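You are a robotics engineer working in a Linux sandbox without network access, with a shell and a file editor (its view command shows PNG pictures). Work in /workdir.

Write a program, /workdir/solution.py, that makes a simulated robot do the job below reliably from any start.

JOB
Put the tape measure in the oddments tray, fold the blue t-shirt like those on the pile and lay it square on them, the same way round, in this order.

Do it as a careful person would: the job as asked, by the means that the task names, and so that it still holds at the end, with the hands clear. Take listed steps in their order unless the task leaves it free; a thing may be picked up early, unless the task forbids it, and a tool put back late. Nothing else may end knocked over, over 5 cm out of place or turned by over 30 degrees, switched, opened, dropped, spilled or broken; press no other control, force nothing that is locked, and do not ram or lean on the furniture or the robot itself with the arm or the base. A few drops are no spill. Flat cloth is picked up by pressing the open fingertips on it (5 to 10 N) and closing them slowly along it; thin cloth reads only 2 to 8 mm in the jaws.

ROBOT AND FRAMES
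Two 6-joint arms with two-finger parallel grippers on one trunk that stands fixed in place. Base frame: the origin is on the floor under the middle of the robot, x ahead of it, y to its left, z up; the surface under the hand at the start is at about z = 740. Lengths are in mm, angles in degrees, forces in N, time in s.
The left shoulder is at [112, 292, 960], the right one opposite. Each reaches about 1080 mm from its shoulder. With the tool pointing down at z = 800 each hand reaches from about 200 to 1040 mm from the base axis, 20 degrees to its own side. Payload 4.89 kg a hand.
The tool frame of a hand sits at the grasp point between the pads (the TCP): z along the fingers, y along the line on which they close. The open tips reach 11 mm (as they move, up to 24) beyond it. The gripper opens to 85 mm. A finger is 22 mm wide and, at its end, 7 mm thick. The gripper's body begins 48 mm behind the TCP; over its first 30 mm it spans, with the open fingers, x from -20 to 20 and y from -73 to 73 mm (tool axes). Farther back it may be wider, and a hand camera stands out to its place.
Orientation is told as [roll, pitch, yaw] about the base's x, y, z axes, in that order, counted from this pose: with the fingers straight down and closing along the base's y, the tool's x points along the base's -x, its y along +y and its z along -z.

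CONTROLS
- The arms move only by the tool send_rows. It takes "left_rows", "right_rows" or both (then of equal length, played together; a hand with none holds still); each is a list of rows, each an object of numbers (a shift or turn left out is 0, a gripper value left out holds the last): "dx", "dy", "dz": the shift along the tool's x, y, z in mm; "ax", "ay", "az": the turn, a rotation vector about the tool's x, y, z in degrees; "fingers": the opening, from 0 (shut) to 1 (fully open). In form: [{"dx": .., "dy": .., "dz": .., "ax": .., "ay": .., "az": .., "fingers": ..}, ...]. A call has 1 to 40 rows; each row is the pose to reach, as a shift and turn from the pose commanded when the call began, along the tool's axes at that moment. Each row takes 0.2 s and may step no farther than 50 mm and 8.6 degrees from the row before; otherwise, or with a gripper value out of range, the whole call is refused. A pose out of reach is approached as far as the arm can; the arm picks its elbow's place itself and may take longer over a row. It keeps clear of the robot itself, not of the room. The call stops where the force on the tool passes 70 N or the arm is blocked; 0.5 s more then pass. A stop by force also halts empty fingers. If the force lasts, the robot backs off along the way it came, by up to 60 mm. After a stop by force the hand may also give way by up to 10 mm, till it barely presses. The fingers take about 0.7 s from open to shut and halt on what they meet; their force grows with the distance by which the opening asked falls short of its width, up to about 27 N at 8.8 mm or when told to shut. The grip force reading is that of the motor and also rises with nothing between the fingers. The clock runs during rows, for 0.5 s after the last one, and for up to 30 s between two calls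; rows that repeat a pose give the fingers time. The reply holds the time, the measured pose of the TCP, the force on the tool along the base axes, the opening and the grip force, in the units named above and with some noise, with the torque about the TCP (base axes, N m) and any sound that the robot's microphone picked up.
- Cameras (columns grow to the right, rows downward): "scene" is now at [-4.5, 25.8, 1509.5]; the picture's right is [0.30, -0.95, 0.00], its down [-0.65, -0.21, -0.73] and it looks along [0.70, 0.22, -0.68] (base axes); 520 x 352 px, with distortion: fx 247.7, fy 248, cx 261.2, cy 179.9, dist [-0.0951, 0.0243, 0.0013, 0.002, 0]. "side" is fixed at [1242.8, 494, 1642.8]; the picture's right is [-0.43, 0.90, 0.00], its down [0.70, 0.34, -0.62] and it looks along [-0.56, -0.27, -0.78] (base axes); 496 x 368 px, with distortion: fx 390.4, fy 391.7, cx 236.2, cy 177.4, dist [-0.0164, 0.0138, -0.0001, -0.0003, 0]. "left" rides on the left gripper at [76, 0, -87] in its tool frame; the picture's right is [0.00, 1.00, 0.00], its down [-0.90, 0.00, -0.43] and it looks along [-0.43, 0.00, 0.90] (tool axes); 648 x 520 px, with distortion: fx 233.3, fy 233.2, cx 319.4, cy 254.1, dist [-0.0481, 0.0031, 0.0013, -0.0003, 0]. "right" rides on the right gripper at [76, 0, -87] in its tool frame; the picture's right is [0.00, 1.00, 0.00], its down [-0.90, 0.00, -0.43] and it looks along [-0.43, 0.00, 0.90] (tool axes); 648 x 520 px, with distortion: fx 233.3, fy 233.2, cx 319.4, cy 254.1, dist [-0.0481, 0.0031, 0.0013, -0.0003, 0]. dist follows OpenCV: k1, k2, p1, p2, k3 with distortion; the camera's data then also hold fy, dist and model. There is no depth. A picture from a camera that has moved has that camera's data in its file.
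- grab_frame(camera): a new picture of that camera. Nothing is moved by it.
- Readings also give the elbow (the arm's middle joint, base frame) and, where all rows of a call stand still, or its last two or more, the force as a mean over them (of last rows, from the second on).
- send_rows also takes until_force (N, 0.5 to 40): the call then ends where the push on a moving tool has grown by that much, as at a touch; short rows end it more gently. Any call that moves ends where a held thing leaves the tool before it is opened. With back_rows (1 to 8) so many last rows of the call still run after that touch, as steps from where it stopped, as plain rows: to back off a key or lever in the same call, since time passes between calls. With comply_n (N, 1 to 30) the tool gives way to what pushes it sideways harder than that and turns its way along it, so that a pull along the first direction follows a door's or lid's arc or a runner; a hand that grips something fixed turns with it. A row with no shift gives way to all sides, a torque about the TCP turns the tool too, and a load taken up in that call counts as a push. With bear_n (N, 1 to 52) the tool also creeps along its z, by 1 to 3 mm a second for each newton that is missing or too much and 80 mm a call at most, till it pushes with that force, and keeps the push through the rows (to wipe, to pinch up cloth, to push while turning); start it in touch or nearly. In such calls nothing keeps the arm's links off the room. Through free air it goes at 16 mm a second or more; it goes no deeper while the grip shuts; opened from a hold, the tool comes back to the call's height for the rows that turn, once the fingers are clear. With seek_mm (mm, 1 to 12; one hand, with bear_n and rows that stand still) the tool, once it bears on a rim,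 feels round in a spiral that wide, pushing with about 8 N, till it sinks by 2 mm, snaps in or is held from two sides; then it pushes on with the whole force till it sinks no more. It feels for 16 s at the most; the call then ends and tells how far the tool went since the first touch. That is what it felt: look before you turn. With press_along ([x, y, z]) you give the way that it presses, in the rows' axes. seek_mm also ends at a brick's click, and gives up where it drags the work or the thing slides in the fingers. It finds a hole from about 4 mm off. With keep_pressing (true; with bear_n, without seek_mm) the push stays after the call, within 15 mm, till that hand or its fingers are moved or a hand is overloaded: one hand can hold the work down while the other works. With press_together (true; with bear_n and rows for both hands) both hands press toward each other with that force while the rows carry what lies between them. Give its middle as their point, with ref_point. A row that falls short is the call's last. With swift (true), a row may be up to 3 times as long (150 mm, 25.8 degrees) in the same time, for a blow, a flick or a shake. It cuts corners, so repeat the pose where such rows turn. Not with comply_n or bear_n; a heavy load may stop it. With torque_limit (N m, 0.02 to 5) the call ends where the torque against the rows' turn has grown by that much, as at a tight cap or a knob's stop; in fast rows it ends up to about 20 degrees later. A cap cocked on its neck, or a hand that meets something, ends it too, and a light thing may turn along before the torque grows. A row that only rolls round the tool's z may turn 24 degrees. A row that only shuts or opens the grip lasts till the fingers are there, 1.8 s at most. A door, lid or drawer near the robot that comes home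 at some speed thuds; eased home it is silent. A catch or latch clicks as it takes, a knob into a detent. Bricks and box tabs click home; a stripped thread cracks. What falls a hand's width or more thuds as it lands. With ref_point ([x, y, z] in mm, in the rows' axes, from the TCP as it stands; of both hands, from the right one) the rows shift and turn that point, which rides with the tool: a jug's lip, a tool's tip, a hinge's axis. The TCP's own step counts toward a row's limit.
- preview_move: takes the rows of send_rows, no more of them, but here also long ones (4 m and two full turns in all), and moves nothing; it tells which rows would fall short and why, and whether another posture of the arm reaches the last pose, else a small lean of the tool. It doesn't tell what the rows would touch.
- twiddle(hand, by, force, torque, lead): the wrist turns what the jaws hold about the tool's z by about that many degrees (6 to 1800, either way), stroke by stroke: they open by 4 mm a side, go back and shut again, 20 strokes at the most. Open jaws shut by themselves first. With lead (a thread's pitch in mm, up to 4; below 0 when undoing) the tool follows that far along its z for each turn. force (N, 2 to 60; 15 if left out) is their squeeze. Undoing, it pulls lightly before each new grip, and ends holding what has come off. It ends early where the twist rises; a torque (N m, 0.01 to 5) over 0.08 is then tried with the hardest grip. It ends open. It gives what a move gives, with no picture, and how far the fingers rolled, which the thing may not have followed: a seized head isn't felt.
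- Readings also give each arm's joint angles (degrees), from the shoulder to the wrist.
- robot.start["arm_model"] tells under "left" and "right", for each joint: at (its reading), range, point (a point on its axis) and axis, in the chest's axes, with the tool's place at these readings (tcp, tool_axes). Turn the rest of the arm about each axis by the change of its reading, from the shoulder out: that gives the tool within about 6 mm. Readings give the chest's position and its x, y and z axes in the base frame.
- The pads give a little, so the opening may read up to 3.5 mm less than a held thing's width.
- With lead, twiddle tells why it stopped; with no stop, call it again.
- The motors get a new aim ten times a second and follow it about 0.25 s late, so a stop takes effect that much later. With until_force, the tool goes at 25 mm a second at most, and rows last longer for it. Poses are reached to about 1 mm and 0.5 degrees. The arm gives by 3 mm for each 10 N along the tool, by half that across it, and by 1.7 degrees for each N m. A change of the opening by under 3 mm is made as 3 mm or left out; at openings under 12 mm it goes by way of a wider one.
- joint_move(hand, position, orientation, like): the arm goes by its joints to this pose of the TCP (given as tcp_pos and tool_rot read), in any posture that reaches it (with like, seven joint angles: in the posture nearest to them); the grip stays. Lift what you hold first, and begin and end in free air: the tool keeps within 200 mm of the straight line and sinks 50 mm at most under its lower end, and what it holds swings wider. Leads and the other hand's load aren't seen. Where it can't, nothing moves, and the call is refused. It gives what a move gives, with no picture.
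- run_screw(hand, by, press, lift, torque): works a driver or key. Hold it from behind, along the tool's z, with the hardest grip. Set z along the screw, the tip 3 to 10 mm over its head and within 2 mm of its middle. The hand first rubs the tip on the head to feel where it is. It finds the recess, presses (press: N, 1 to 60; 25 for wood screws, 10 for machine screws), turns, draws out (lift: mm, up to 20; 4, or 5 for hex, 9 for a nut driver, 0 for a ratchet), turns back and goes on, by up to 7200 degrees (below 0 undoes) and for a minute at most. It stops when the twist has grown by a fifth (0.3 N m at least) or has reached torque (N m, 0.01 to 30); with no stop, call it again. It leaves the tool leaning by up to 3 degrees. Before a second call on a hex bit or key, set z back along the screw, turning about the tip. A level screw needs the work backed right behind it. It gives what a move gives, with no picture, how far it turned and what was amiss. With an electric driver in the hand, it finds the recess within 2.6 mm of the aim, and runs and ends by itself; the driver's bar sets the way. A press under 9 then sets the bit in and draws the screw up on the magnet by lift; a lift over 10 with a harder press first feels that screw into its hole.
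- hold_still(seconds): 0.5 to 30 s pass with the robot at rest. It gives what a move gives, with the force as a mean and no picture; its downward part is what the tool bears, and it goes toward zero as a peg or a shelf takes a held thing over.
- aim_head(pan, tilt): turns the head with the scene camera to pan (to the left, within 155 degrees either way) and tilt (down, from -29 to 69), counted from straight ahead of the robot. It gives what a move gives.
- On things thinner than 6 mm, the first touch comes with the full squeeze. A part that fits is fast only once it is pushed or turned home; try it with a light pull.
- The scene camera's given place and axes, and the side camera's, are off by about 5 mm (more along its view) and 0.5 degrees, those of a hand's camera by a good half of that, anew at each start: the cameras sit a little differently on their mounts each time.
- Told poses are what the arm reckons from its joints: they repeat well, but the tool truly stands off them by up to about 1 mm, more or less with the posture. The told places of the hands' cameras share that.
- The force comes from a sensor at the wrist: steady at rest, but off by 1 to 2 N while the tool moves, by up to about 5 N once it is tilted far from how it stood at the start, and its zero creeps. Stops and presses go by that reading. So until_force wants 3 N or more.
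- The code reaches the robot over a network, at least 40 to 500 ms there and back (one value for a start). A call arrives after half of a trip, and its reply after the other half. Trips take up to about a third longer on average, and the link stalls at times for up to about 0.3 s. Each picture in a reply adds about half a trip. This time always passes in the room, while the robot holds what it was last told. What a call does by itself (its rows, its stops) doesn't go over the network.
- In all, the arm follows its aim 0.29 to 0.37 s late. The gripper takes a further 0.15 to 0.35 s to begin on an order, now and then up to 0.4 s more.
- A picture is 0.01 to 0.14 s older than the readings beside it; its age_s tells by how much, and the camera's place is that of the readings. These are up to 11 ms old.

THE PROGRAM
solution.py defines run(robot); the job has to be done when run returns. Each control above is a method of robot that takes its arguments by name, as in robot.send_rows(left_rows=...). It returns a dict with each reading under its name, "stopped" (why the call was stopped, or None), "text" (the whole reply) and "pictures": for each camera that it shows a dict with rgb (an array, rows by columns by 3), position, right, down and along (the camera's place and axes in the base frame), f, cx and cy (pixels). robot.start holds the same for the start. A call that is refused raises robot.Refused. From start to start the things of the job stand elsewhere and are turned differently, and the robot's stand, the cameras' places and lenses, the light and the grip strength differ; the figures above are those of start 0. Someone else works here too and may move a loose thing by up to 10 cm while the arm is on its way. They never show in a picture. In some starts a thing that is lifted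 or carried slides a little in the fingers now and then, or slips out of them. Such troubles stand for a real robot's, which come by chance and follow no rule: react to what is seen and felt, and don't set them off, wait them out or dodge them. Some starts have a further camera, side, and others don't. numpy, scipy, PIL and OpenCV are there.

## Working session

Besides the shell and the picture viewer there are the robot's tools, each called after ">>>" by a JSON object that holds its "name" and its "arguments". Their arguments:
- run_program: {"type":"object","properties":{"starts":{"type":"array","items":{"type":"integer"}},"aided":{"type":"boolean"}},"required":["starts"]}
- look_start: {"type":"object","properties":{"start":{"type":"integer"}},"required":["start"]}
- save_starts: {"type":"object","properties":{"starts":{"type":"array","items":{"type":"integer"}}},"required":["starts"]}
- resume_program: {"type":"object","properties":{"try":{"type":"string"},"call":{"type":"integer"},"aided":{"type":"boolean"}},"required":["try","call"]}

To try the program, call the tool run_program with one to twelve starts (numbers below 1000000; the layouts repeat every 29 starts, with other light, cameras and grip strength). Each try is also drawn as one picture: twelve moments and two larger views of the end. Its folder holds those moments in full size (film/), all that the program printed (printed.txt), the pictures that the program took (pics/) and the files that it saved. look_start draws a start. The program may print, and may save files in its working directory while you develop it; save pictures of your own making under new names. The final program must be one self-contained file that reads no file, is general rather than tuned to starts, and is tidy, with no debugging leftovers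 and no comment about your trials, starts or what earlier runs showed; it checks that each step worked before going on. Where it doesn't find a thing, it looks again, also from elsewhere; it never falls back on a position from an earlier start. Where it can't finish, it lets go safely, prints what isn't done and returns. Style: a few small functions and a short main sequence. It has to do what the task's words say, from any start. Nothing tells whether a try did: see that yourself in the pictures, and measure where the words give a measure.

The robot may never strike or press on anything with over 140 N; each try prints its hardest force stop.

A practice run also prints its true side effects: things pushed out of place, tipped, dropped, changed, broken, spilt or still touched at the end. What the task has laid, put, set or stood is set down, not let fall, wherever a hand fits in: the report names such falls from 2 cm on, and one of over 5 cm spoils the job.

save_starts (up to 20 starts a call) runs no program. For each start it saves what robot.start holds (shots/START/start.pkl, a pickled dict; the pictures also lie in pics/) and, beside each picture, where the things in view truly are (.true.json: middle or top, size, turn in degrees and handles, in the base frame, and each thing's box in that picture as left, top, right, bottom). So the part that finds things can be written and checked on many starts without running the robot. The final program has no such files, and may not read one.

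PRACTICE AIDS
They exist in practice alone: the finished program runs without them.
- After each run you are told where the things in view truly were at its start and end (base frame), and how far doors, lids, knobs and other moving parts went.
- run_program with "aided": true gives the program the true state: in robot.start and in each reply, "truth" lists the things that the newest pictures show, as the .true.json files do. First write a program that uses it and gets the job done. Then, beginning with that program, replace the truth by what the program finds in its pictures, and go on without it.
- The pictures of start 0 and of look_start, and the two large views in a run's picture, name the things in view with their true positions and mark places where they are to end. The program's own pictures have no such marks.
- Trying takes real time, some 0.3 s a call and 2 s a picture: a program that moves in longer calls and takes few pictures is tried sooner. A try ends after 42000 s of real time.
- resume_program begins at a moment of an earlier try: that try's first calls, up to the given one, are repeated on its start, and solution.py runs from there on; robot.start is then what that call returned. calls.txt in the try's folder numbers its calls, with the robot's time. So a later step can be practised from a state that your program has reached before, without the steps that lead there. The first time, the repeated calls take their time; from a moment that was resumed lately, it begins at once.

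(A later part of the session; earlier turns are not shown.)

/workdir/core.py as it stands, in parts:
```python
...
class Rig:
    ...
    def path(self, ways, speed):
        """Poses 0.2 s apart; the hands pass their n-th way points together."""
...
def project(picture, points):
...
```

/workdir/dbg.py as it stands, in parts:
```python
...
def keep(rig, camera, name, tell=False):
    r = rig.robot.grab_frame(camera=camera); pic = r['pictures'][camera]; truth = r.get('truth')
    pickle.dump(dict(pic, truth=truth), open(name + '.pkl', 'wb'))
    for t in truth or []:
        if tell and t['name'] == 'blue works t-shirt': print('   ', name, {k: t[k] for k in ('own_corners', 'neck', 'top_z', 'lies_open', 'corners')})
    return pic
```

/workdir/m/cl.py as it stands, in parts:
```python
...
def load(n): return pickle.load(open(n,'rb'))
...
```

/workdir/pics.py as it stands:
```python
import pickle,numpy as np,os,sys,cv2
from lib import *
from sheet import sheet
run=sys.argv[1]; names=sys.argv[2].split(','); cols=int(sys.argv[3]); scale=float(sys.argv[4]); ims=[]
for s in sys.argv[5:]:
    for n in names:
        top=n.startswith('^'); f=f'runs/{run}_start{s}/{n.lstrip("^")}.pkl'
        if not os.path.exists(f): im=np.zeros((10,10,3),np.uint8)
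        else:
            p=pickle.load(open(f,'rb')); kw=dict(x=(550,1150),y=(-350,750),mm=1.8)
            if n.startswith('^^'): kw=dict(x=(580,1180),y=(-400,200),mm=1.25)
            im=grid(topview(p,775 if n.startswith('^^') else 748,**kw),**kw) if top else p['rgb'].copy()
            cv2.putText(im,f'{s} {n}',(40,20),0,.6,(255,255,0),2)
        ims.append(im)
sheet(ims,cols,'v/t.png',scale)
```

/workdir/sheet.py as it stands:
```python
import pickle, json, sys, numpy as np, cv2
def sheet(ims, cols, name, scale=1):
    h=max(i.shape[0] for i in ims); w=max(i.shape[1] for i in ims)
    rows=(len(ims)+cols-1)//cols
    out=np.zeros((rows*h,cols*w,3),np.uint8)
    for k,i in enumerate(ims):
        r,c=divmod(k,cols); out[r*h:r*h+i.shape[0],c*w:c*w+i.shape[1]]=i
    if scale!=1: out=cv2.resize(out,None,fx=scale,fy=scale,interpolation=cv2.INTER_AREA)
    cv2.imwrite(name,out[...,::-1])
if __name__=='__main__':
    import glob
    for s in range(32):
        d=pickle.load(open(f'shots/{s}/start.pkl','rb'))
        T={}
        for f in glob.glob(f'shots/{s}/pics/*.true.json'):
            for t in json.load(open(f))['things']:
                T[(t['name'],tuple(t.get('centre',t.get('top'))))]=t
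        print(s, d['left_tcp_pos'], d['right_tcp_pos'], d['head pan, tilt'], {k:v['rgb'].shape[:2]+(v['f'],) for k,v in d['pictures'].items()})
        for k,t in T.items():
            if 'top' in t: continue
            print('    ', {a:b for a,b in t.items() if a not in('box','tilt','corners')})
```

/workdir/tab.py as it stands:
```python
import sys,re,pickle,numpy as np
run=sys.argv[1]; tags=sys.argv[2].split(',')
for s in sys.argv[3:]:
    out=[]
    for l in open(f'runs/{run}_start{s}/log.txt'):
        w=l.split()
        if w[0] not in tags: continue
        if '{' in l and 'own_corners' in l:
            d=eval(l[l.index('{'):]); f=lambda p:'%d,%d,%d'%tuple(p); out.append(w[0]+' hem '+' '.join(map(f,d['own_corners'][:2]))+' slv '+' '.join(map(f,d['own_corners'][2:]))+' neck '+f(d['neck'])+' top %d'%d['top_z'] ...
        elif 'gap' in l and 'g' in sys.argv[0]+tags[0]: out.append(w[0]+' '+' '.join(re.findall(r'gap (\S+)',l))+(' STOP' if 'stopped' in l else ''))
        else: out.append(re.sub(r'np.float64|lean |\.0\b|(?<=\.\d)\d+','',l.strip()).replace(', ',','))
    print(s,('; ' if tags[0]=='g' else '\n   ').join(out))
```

View /workdir/v/t.png

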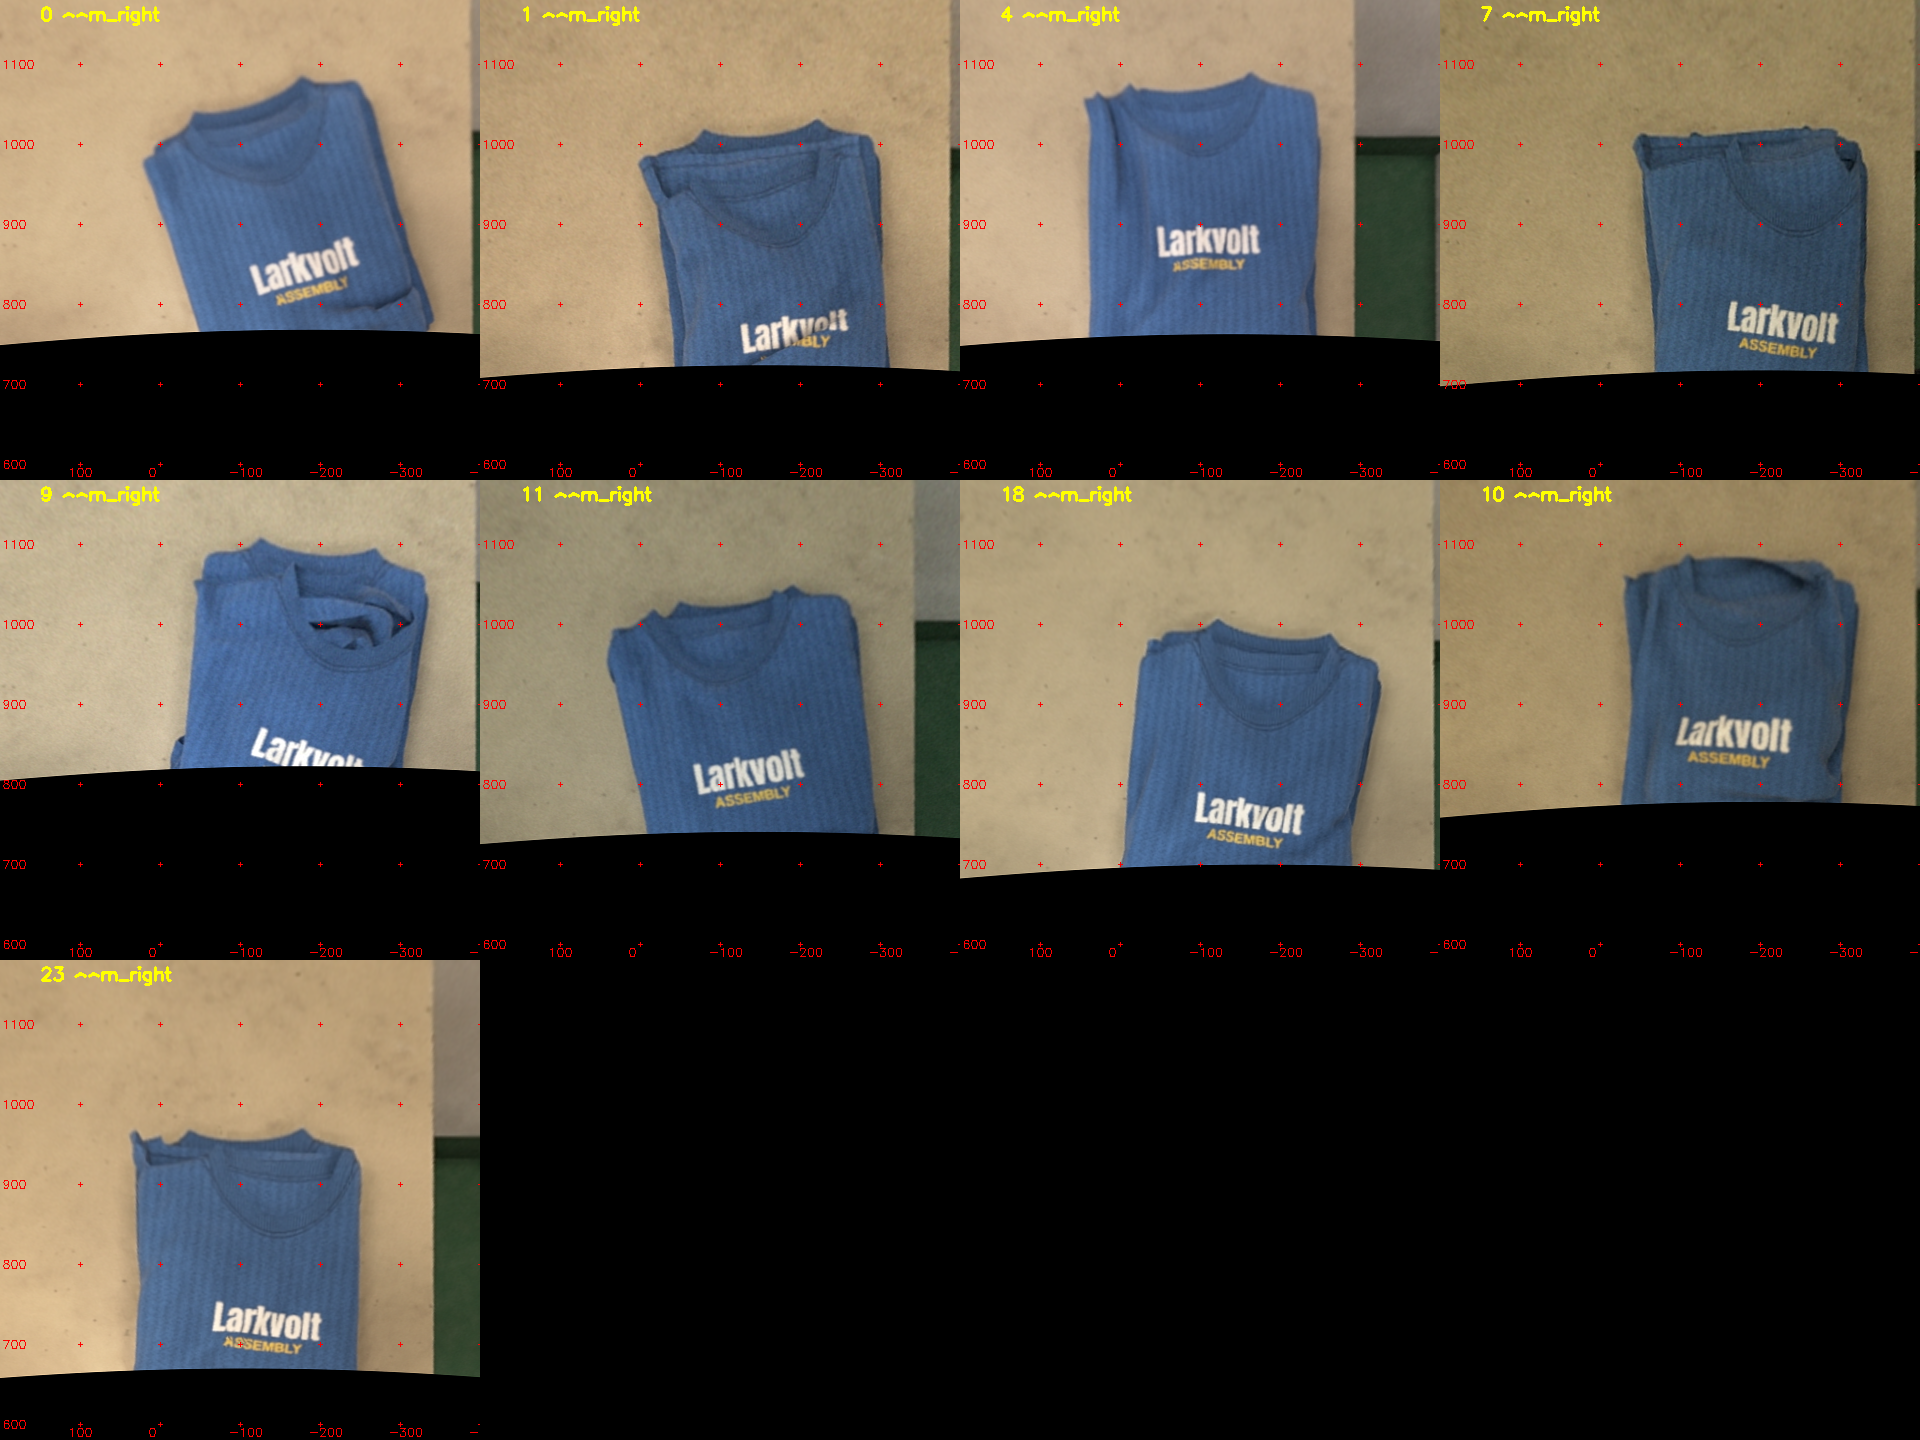

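```bash
cd /workdir; python3 pics.py 009 ^^m_left,m 6 0.75 0 1 4 7 9 11 18 10 23; cp v/t.png v/t2.png; python3 pics.py 009 ^^e_right 4 0.95 0 1 2 4 7 9 11 14 18 10 23
```

```text
(no output)
```

View /workdir/v/t2.png

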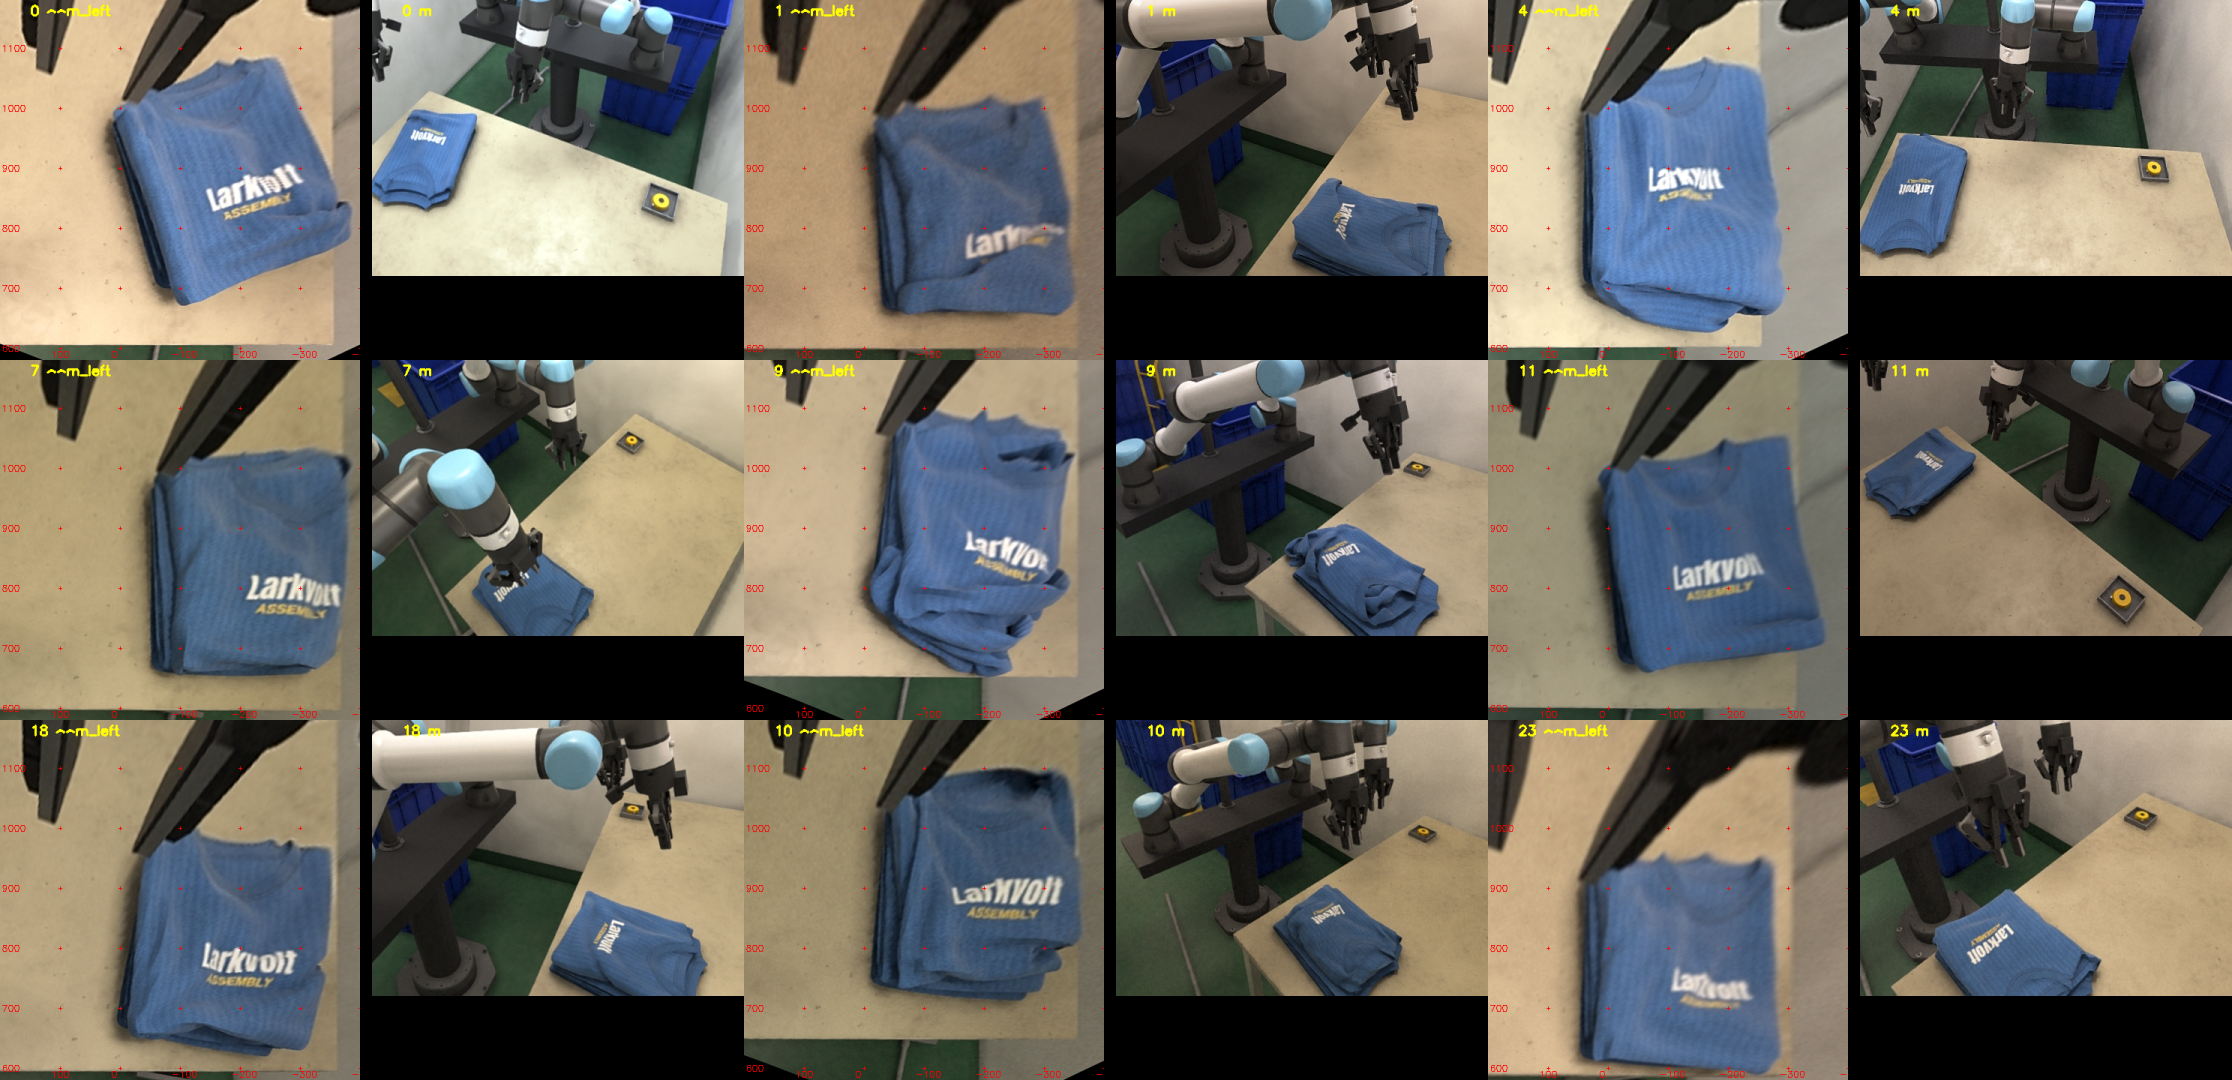

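View /workdir/v/t.png

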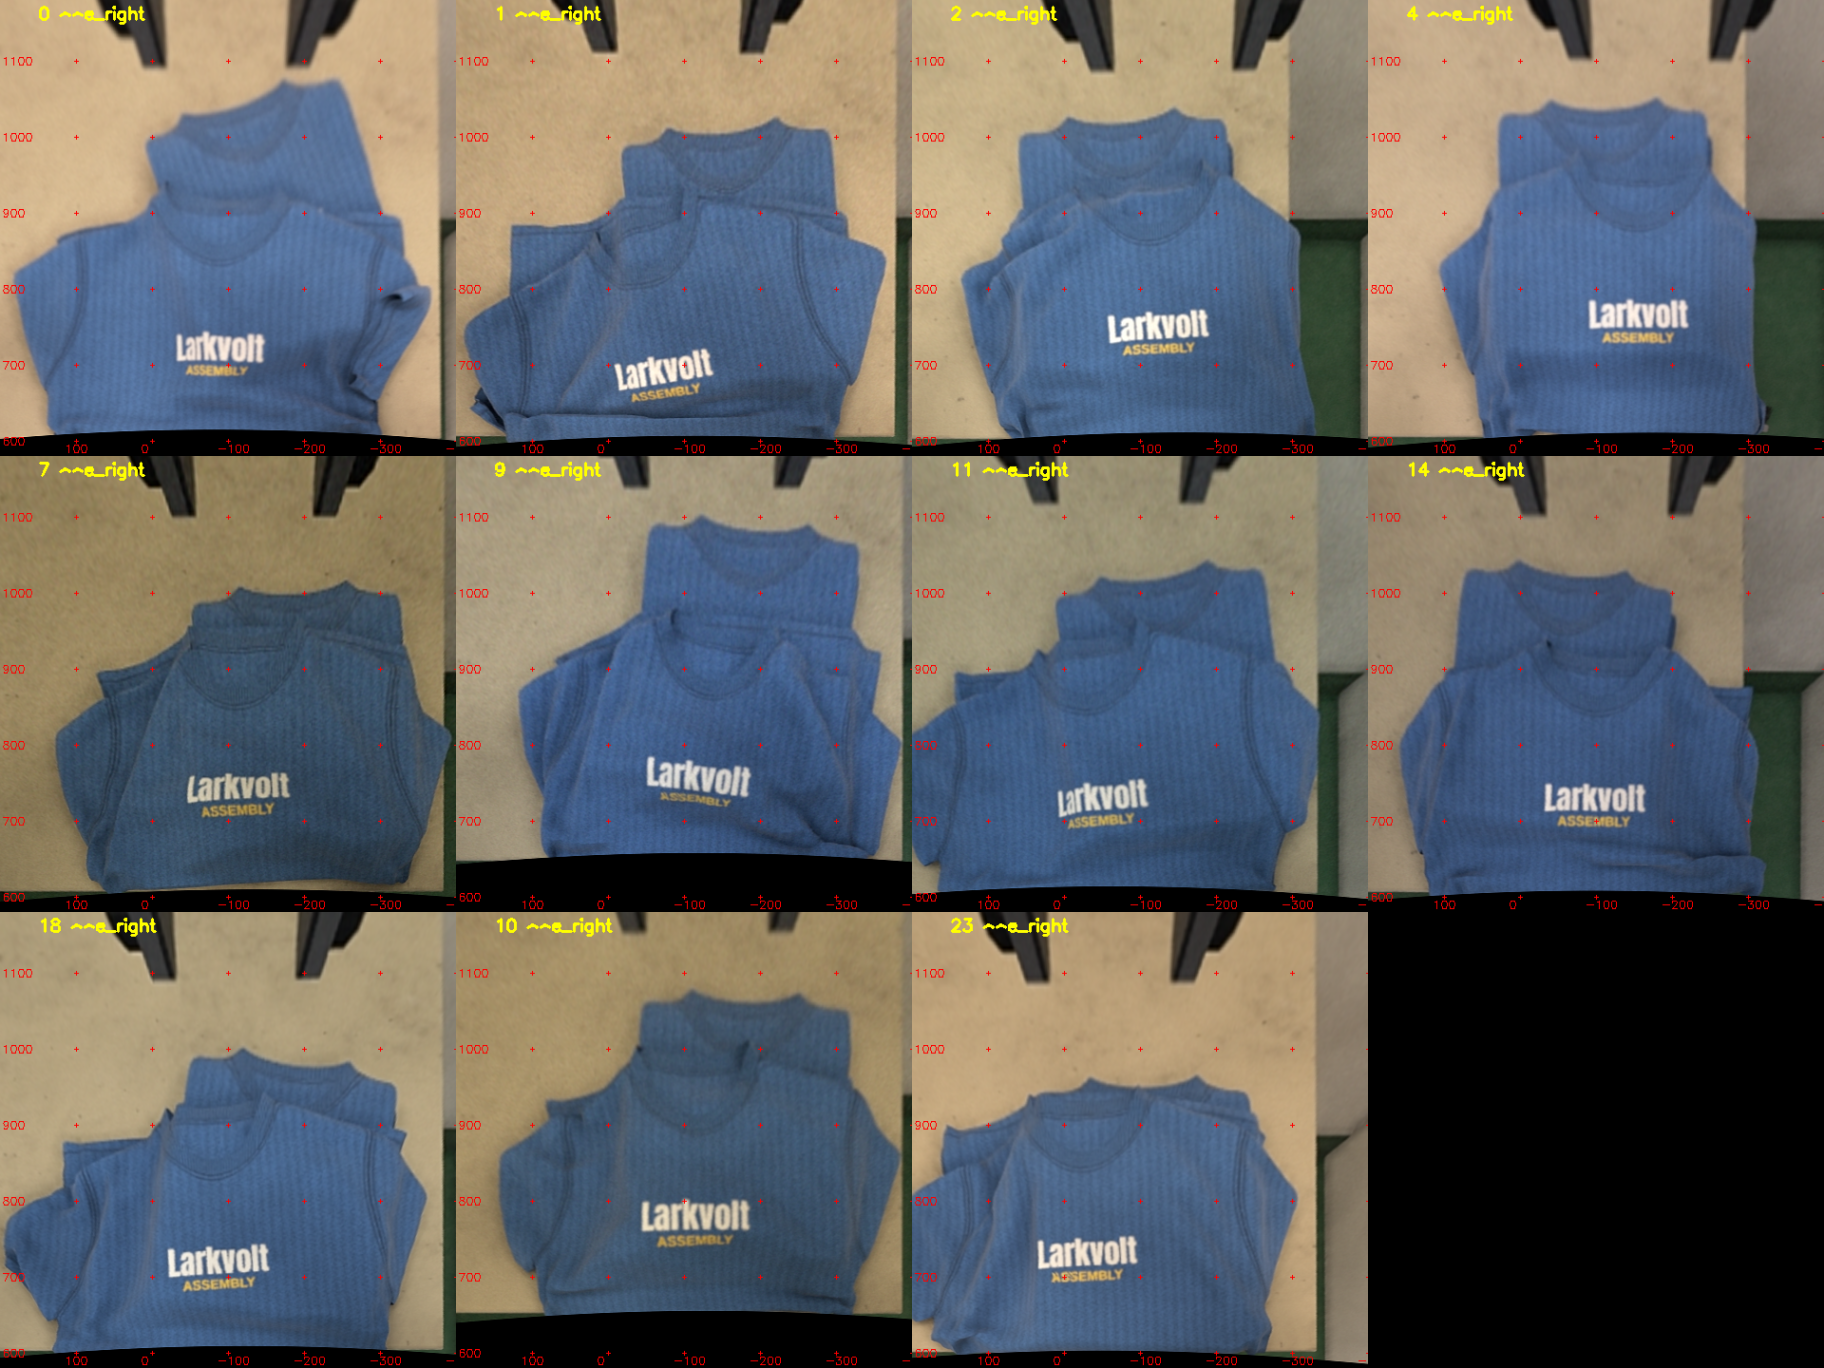

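```bash
cd /workdir; cat > crop.py <<'E'
import pickle,numpy as np,os,sys,cv2
from core import project
from sheet import sheet
# crops round the shirt: run names cols size starts
run=sys.argv[1]; names=sys.argv[2].split(','); cols=int(sys.argv[3]); size=int(sys.argv[4]); ims=[]
import core
for s in sys.argv[5:]:
    for n in names:
        f=f'runs/{run}_start{s}/{n}.pkl'
        if not os.path.exists(f): ims.append(np.zeros((size,size,3),np.uint8)); continue
        p=pickle.load(open(f,'rb')); t=[t for t in p['truth'] if t['name']=='blue works t-shirt']; im=p['rgb']
        if t:
            l,tp,r,b=t[0]['box']; l,tp,r,b=max(l,0),max(tp,0),min(r,im.shape[1]),min(b,im.shape[0]); c=((l+r)/2,(tp+b)/2); w=max(r-l,b-tp)+24
        else: c=(im.shape[1]/2,im.shape[0]/2); w=im.shape[1]
        k=size/w; im=cv2.warpAffine(im,np.array([[k,0,size/2-k*c[0]],[0,k,size/2-k*c[1]]]),(size,size),flags=cv2.INTER_CUBIC)
        im=(255*(im/255.)**.8*min(1.6,200/np.percentile(im,97))).clip(0,255).astype(np.uint8)
        cv2.putText(im,f'{s} {n}',(10,20),0,.6,(255,255,0),2); ims.append(im)
sheet(ims,cols,'v/t.png',1)
E
python3 crop.py 009 c_right,d_scene,d 6 330 0 1 5 7 9 11 18 23 10 14; python3 tab.py 009 c,d 0 1 5 7 9 11 18 23 10 14 | cut -c1-150
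```

```text
0 c hem 595,506,744 591,22,738 slv 816,42,741 843,476,741 neck 622,269,742 top 777
   d hem 1022,134,839 1004,-309,860 slv 1111,-296,959 1090,166,947 neck 1084,-96,840 top 1183
1 c hem 598,463,685 593,2,687 slv 785,39,741 830,446,741 neck 588,253,739 top 775
   d hem 1040,127,829 1018,-332,859 slv 1099,-320,955 1114,157,986 neck 1087,-60,867 top 1192
5 c hem 588,492,736 588,26,710 slv 796,24,741 815,467,741 neck 614,246,742 top 777
   d hem 1023,141,846 1056,-294,832 slv 1055,-320,927 1115,167,986 neck 1108,-38,852 top 1197
7 c hem 587,448,706 586,-29,707 slv 772,-10,741 800,431,741 neck 599,228,742 top 773
   d hem 1058,77,824 999,-349,859 slv 1121,-318,957 1068,113,962 neck 1098,-130,847 top 1187
9 c hem 642,466,699 640,-6,700 slv 847,15,741 863,450,741 neck 650,229,742 top 773
   d hem 1062,94,831 1007,-341,854 slv 1076,-376,980 1075,113,967 neck 1111,-134,876 top 1196
11 c hem 591,509,740 597,27,741 slv 782,40,741 833,486,741 neck 619,296,742 top 772
   d hem 1025,157,841 1039,-311,863 slv 1082,-306,927 1125,176,970 neck 1080,-24,841 top 1188
18 c hem 589,494,702 590,35,708 slv 786,27,741 825,479,741 neck 588,254,732 top 782
   d hem 1041,143,844 1034,-326,860 slv 1095,-334,956 1134,141,962 neck 1100,-75,848 top 1190
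23 c hem 590,528,714 588,46,725 slv 792,91,741 814,519,745 neck 613,299,742 top 777
   d hem 1007,176,836 996,-268,859 slv 1106,-276,960 1094,208,983 neck 1088,-15,864 top 1191
10 c hem 645,431,685 644,-30,700 slv 826,10,741 858,446,741 neck 641,219,740 top 775
   d hem 1041,110,828 1017,-349,847 slv 1075,-355,938 1104,132,956 neck 1083,-102,830 top 1184
14 c hem 580,603,726 593,140,726 slv 822,135,741 838,604,741 neck 622,368,742 top 780
   d hem 1058,126,840 1027,-339,868 slv 1095,-350,978 1107,145,982 neck 1076,-108,879 top 1199Traceback (most recent call last):
  File "/workdir/crop.py", line 13, in <module>
    l,tp,r,b=t[0]['box']; l,tp,r,b=max(l,0),max(tp,0),min(r,im.shape[1]),min(b,im.shape[0]); c=((l+r)/2,(tp+b)/2); w=max(r-l,b-tp)+24
             ~~~~^^^^^^^
KeyError: 'box'
```

View /workdir/v/t.png

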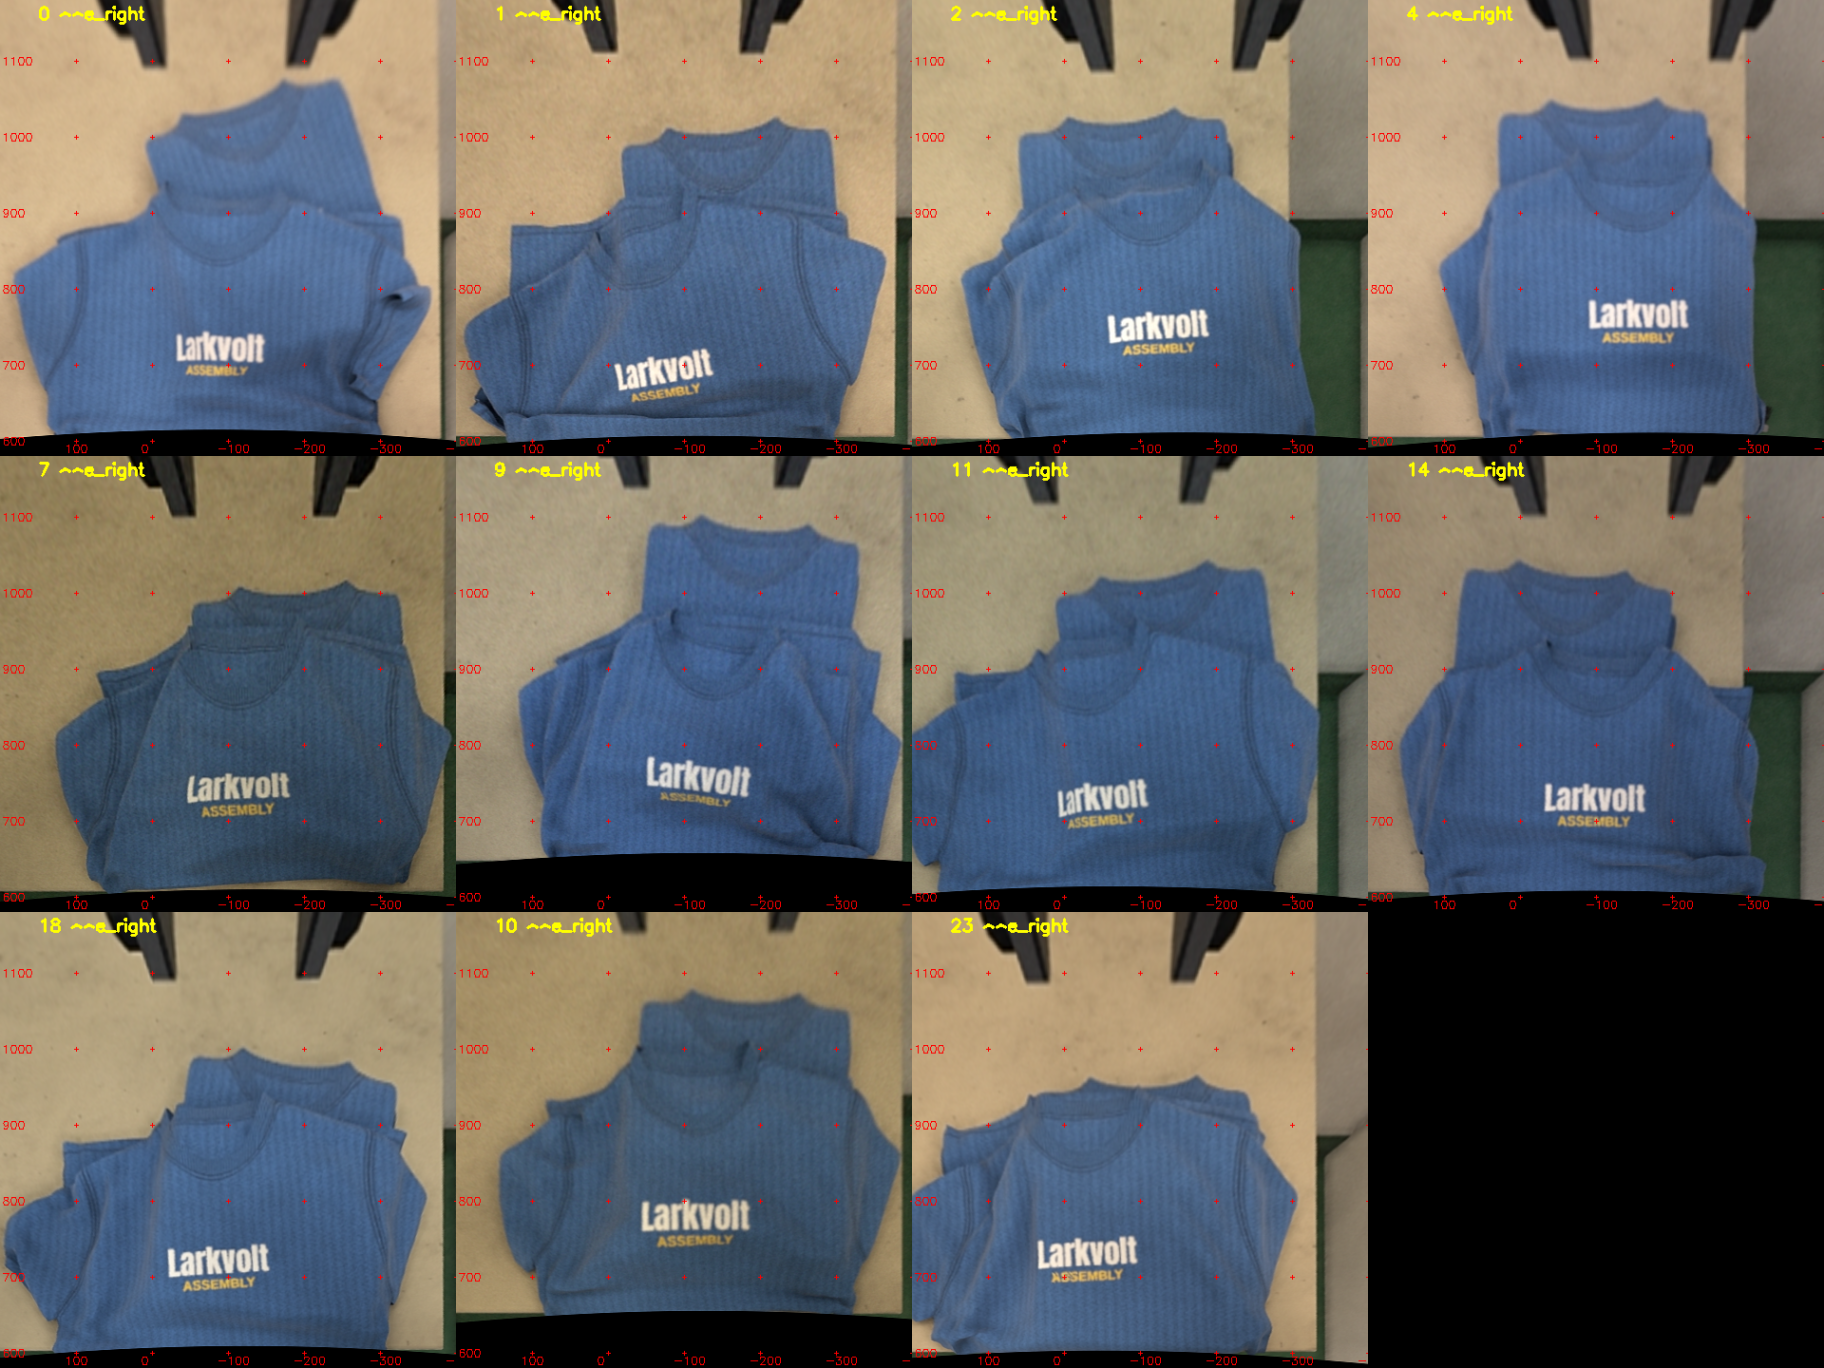

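```bash
cd /workdir; python3 - <<'E'
s=open('crop.py').read()
s=s.replace("l,tp,r,b=t[0]['box'];","P=np.array(t[0]['corners']+t[0]['own_corners']+[t[0]['neck']]+[t[0]['centre'][:2]+[t[0]['top_z']]]); u,v=project(p,P); l,tp,r,b=u.min(),v.min(),u.max(),v.max();").replace("+24","+40")
open('crop.py','w').write(s)
E
python3 crop.py 009 c_right,d_scene,d 6 310 0 1 5 7 9 11 18 23 && echo ok
```

```text
ok
```

View /workdir/v/t.png

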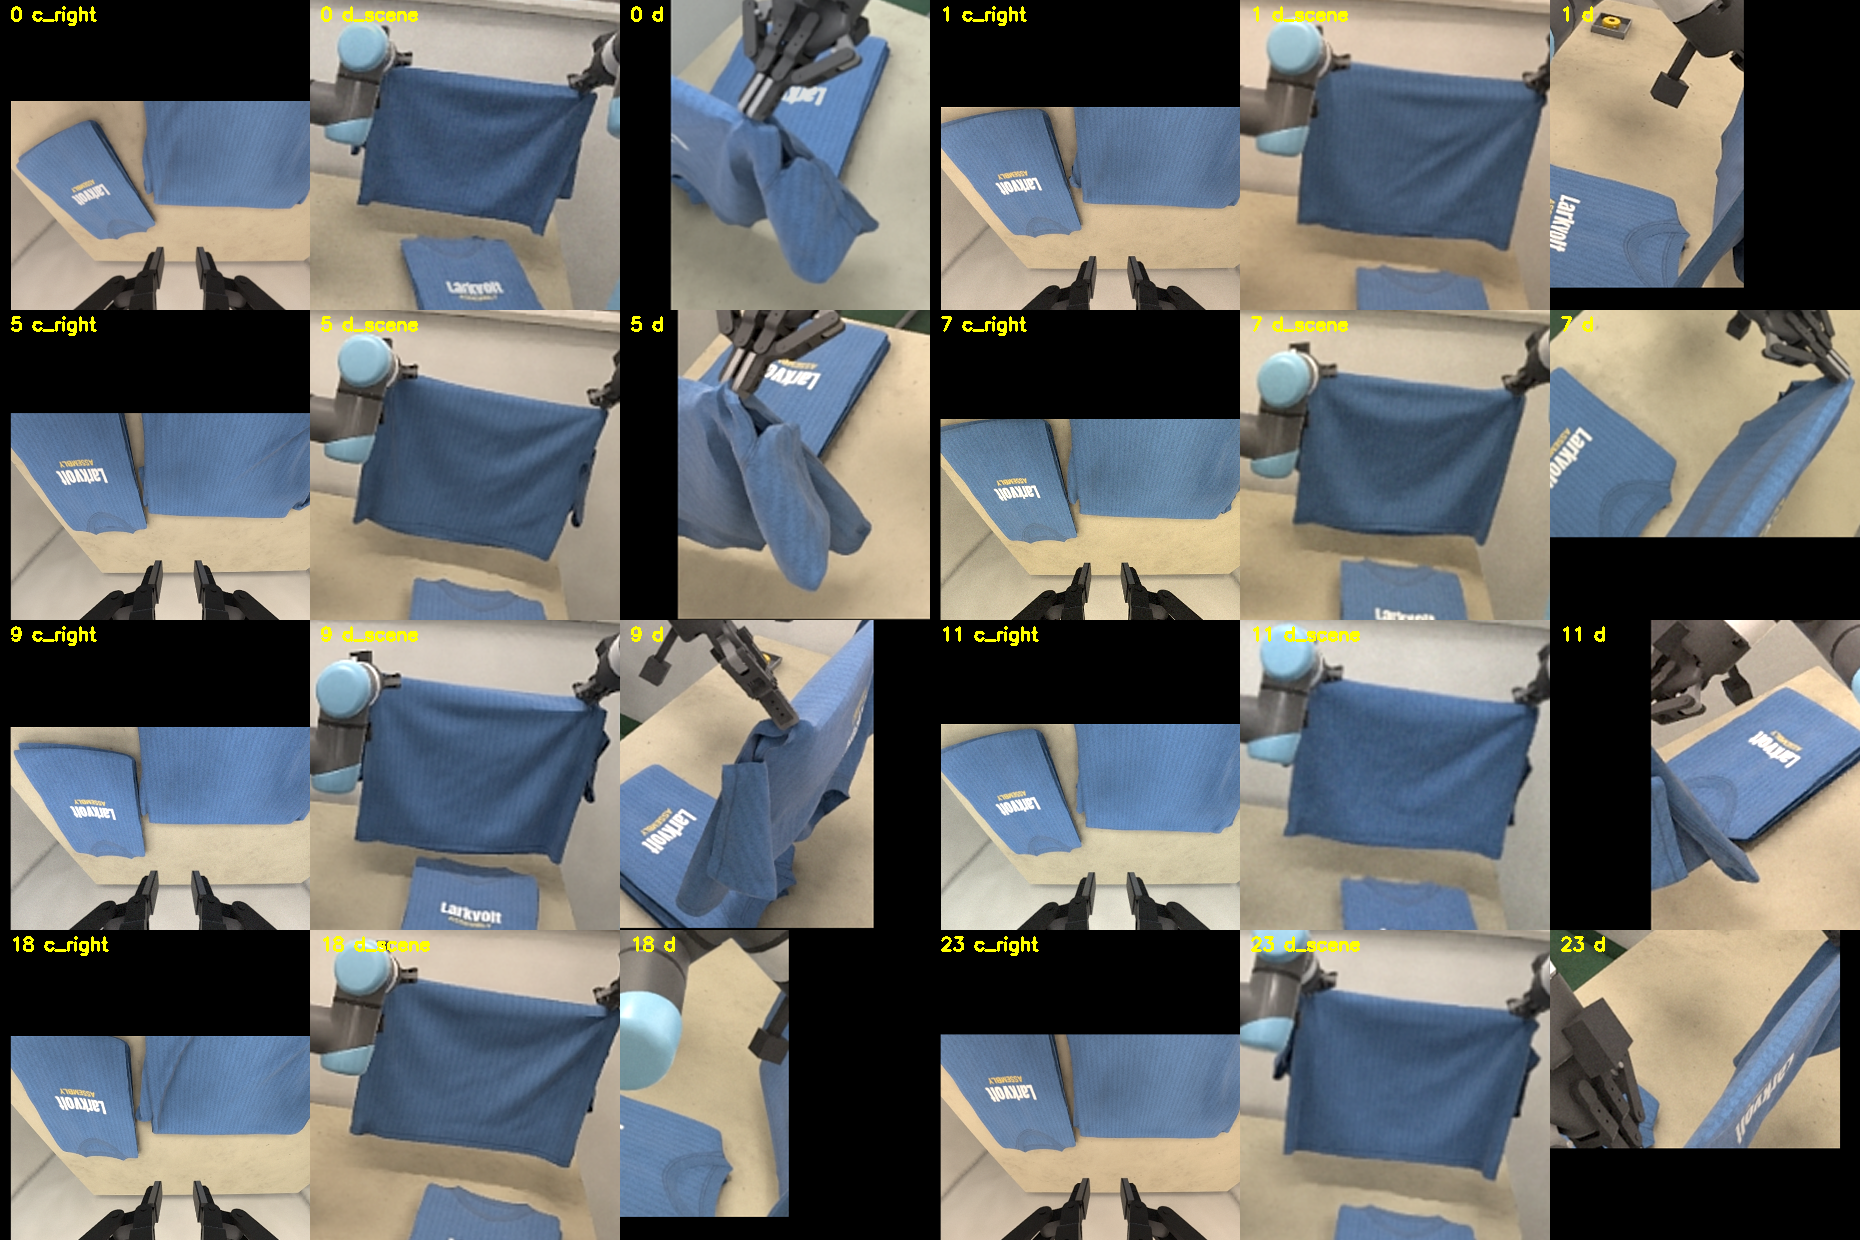

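```bash
cd /workdir; python3 crop.py 009 e,g_scene,h 6 310 0 1 7 9 11 18 23 10 && echo ok
```

```text
ok
```

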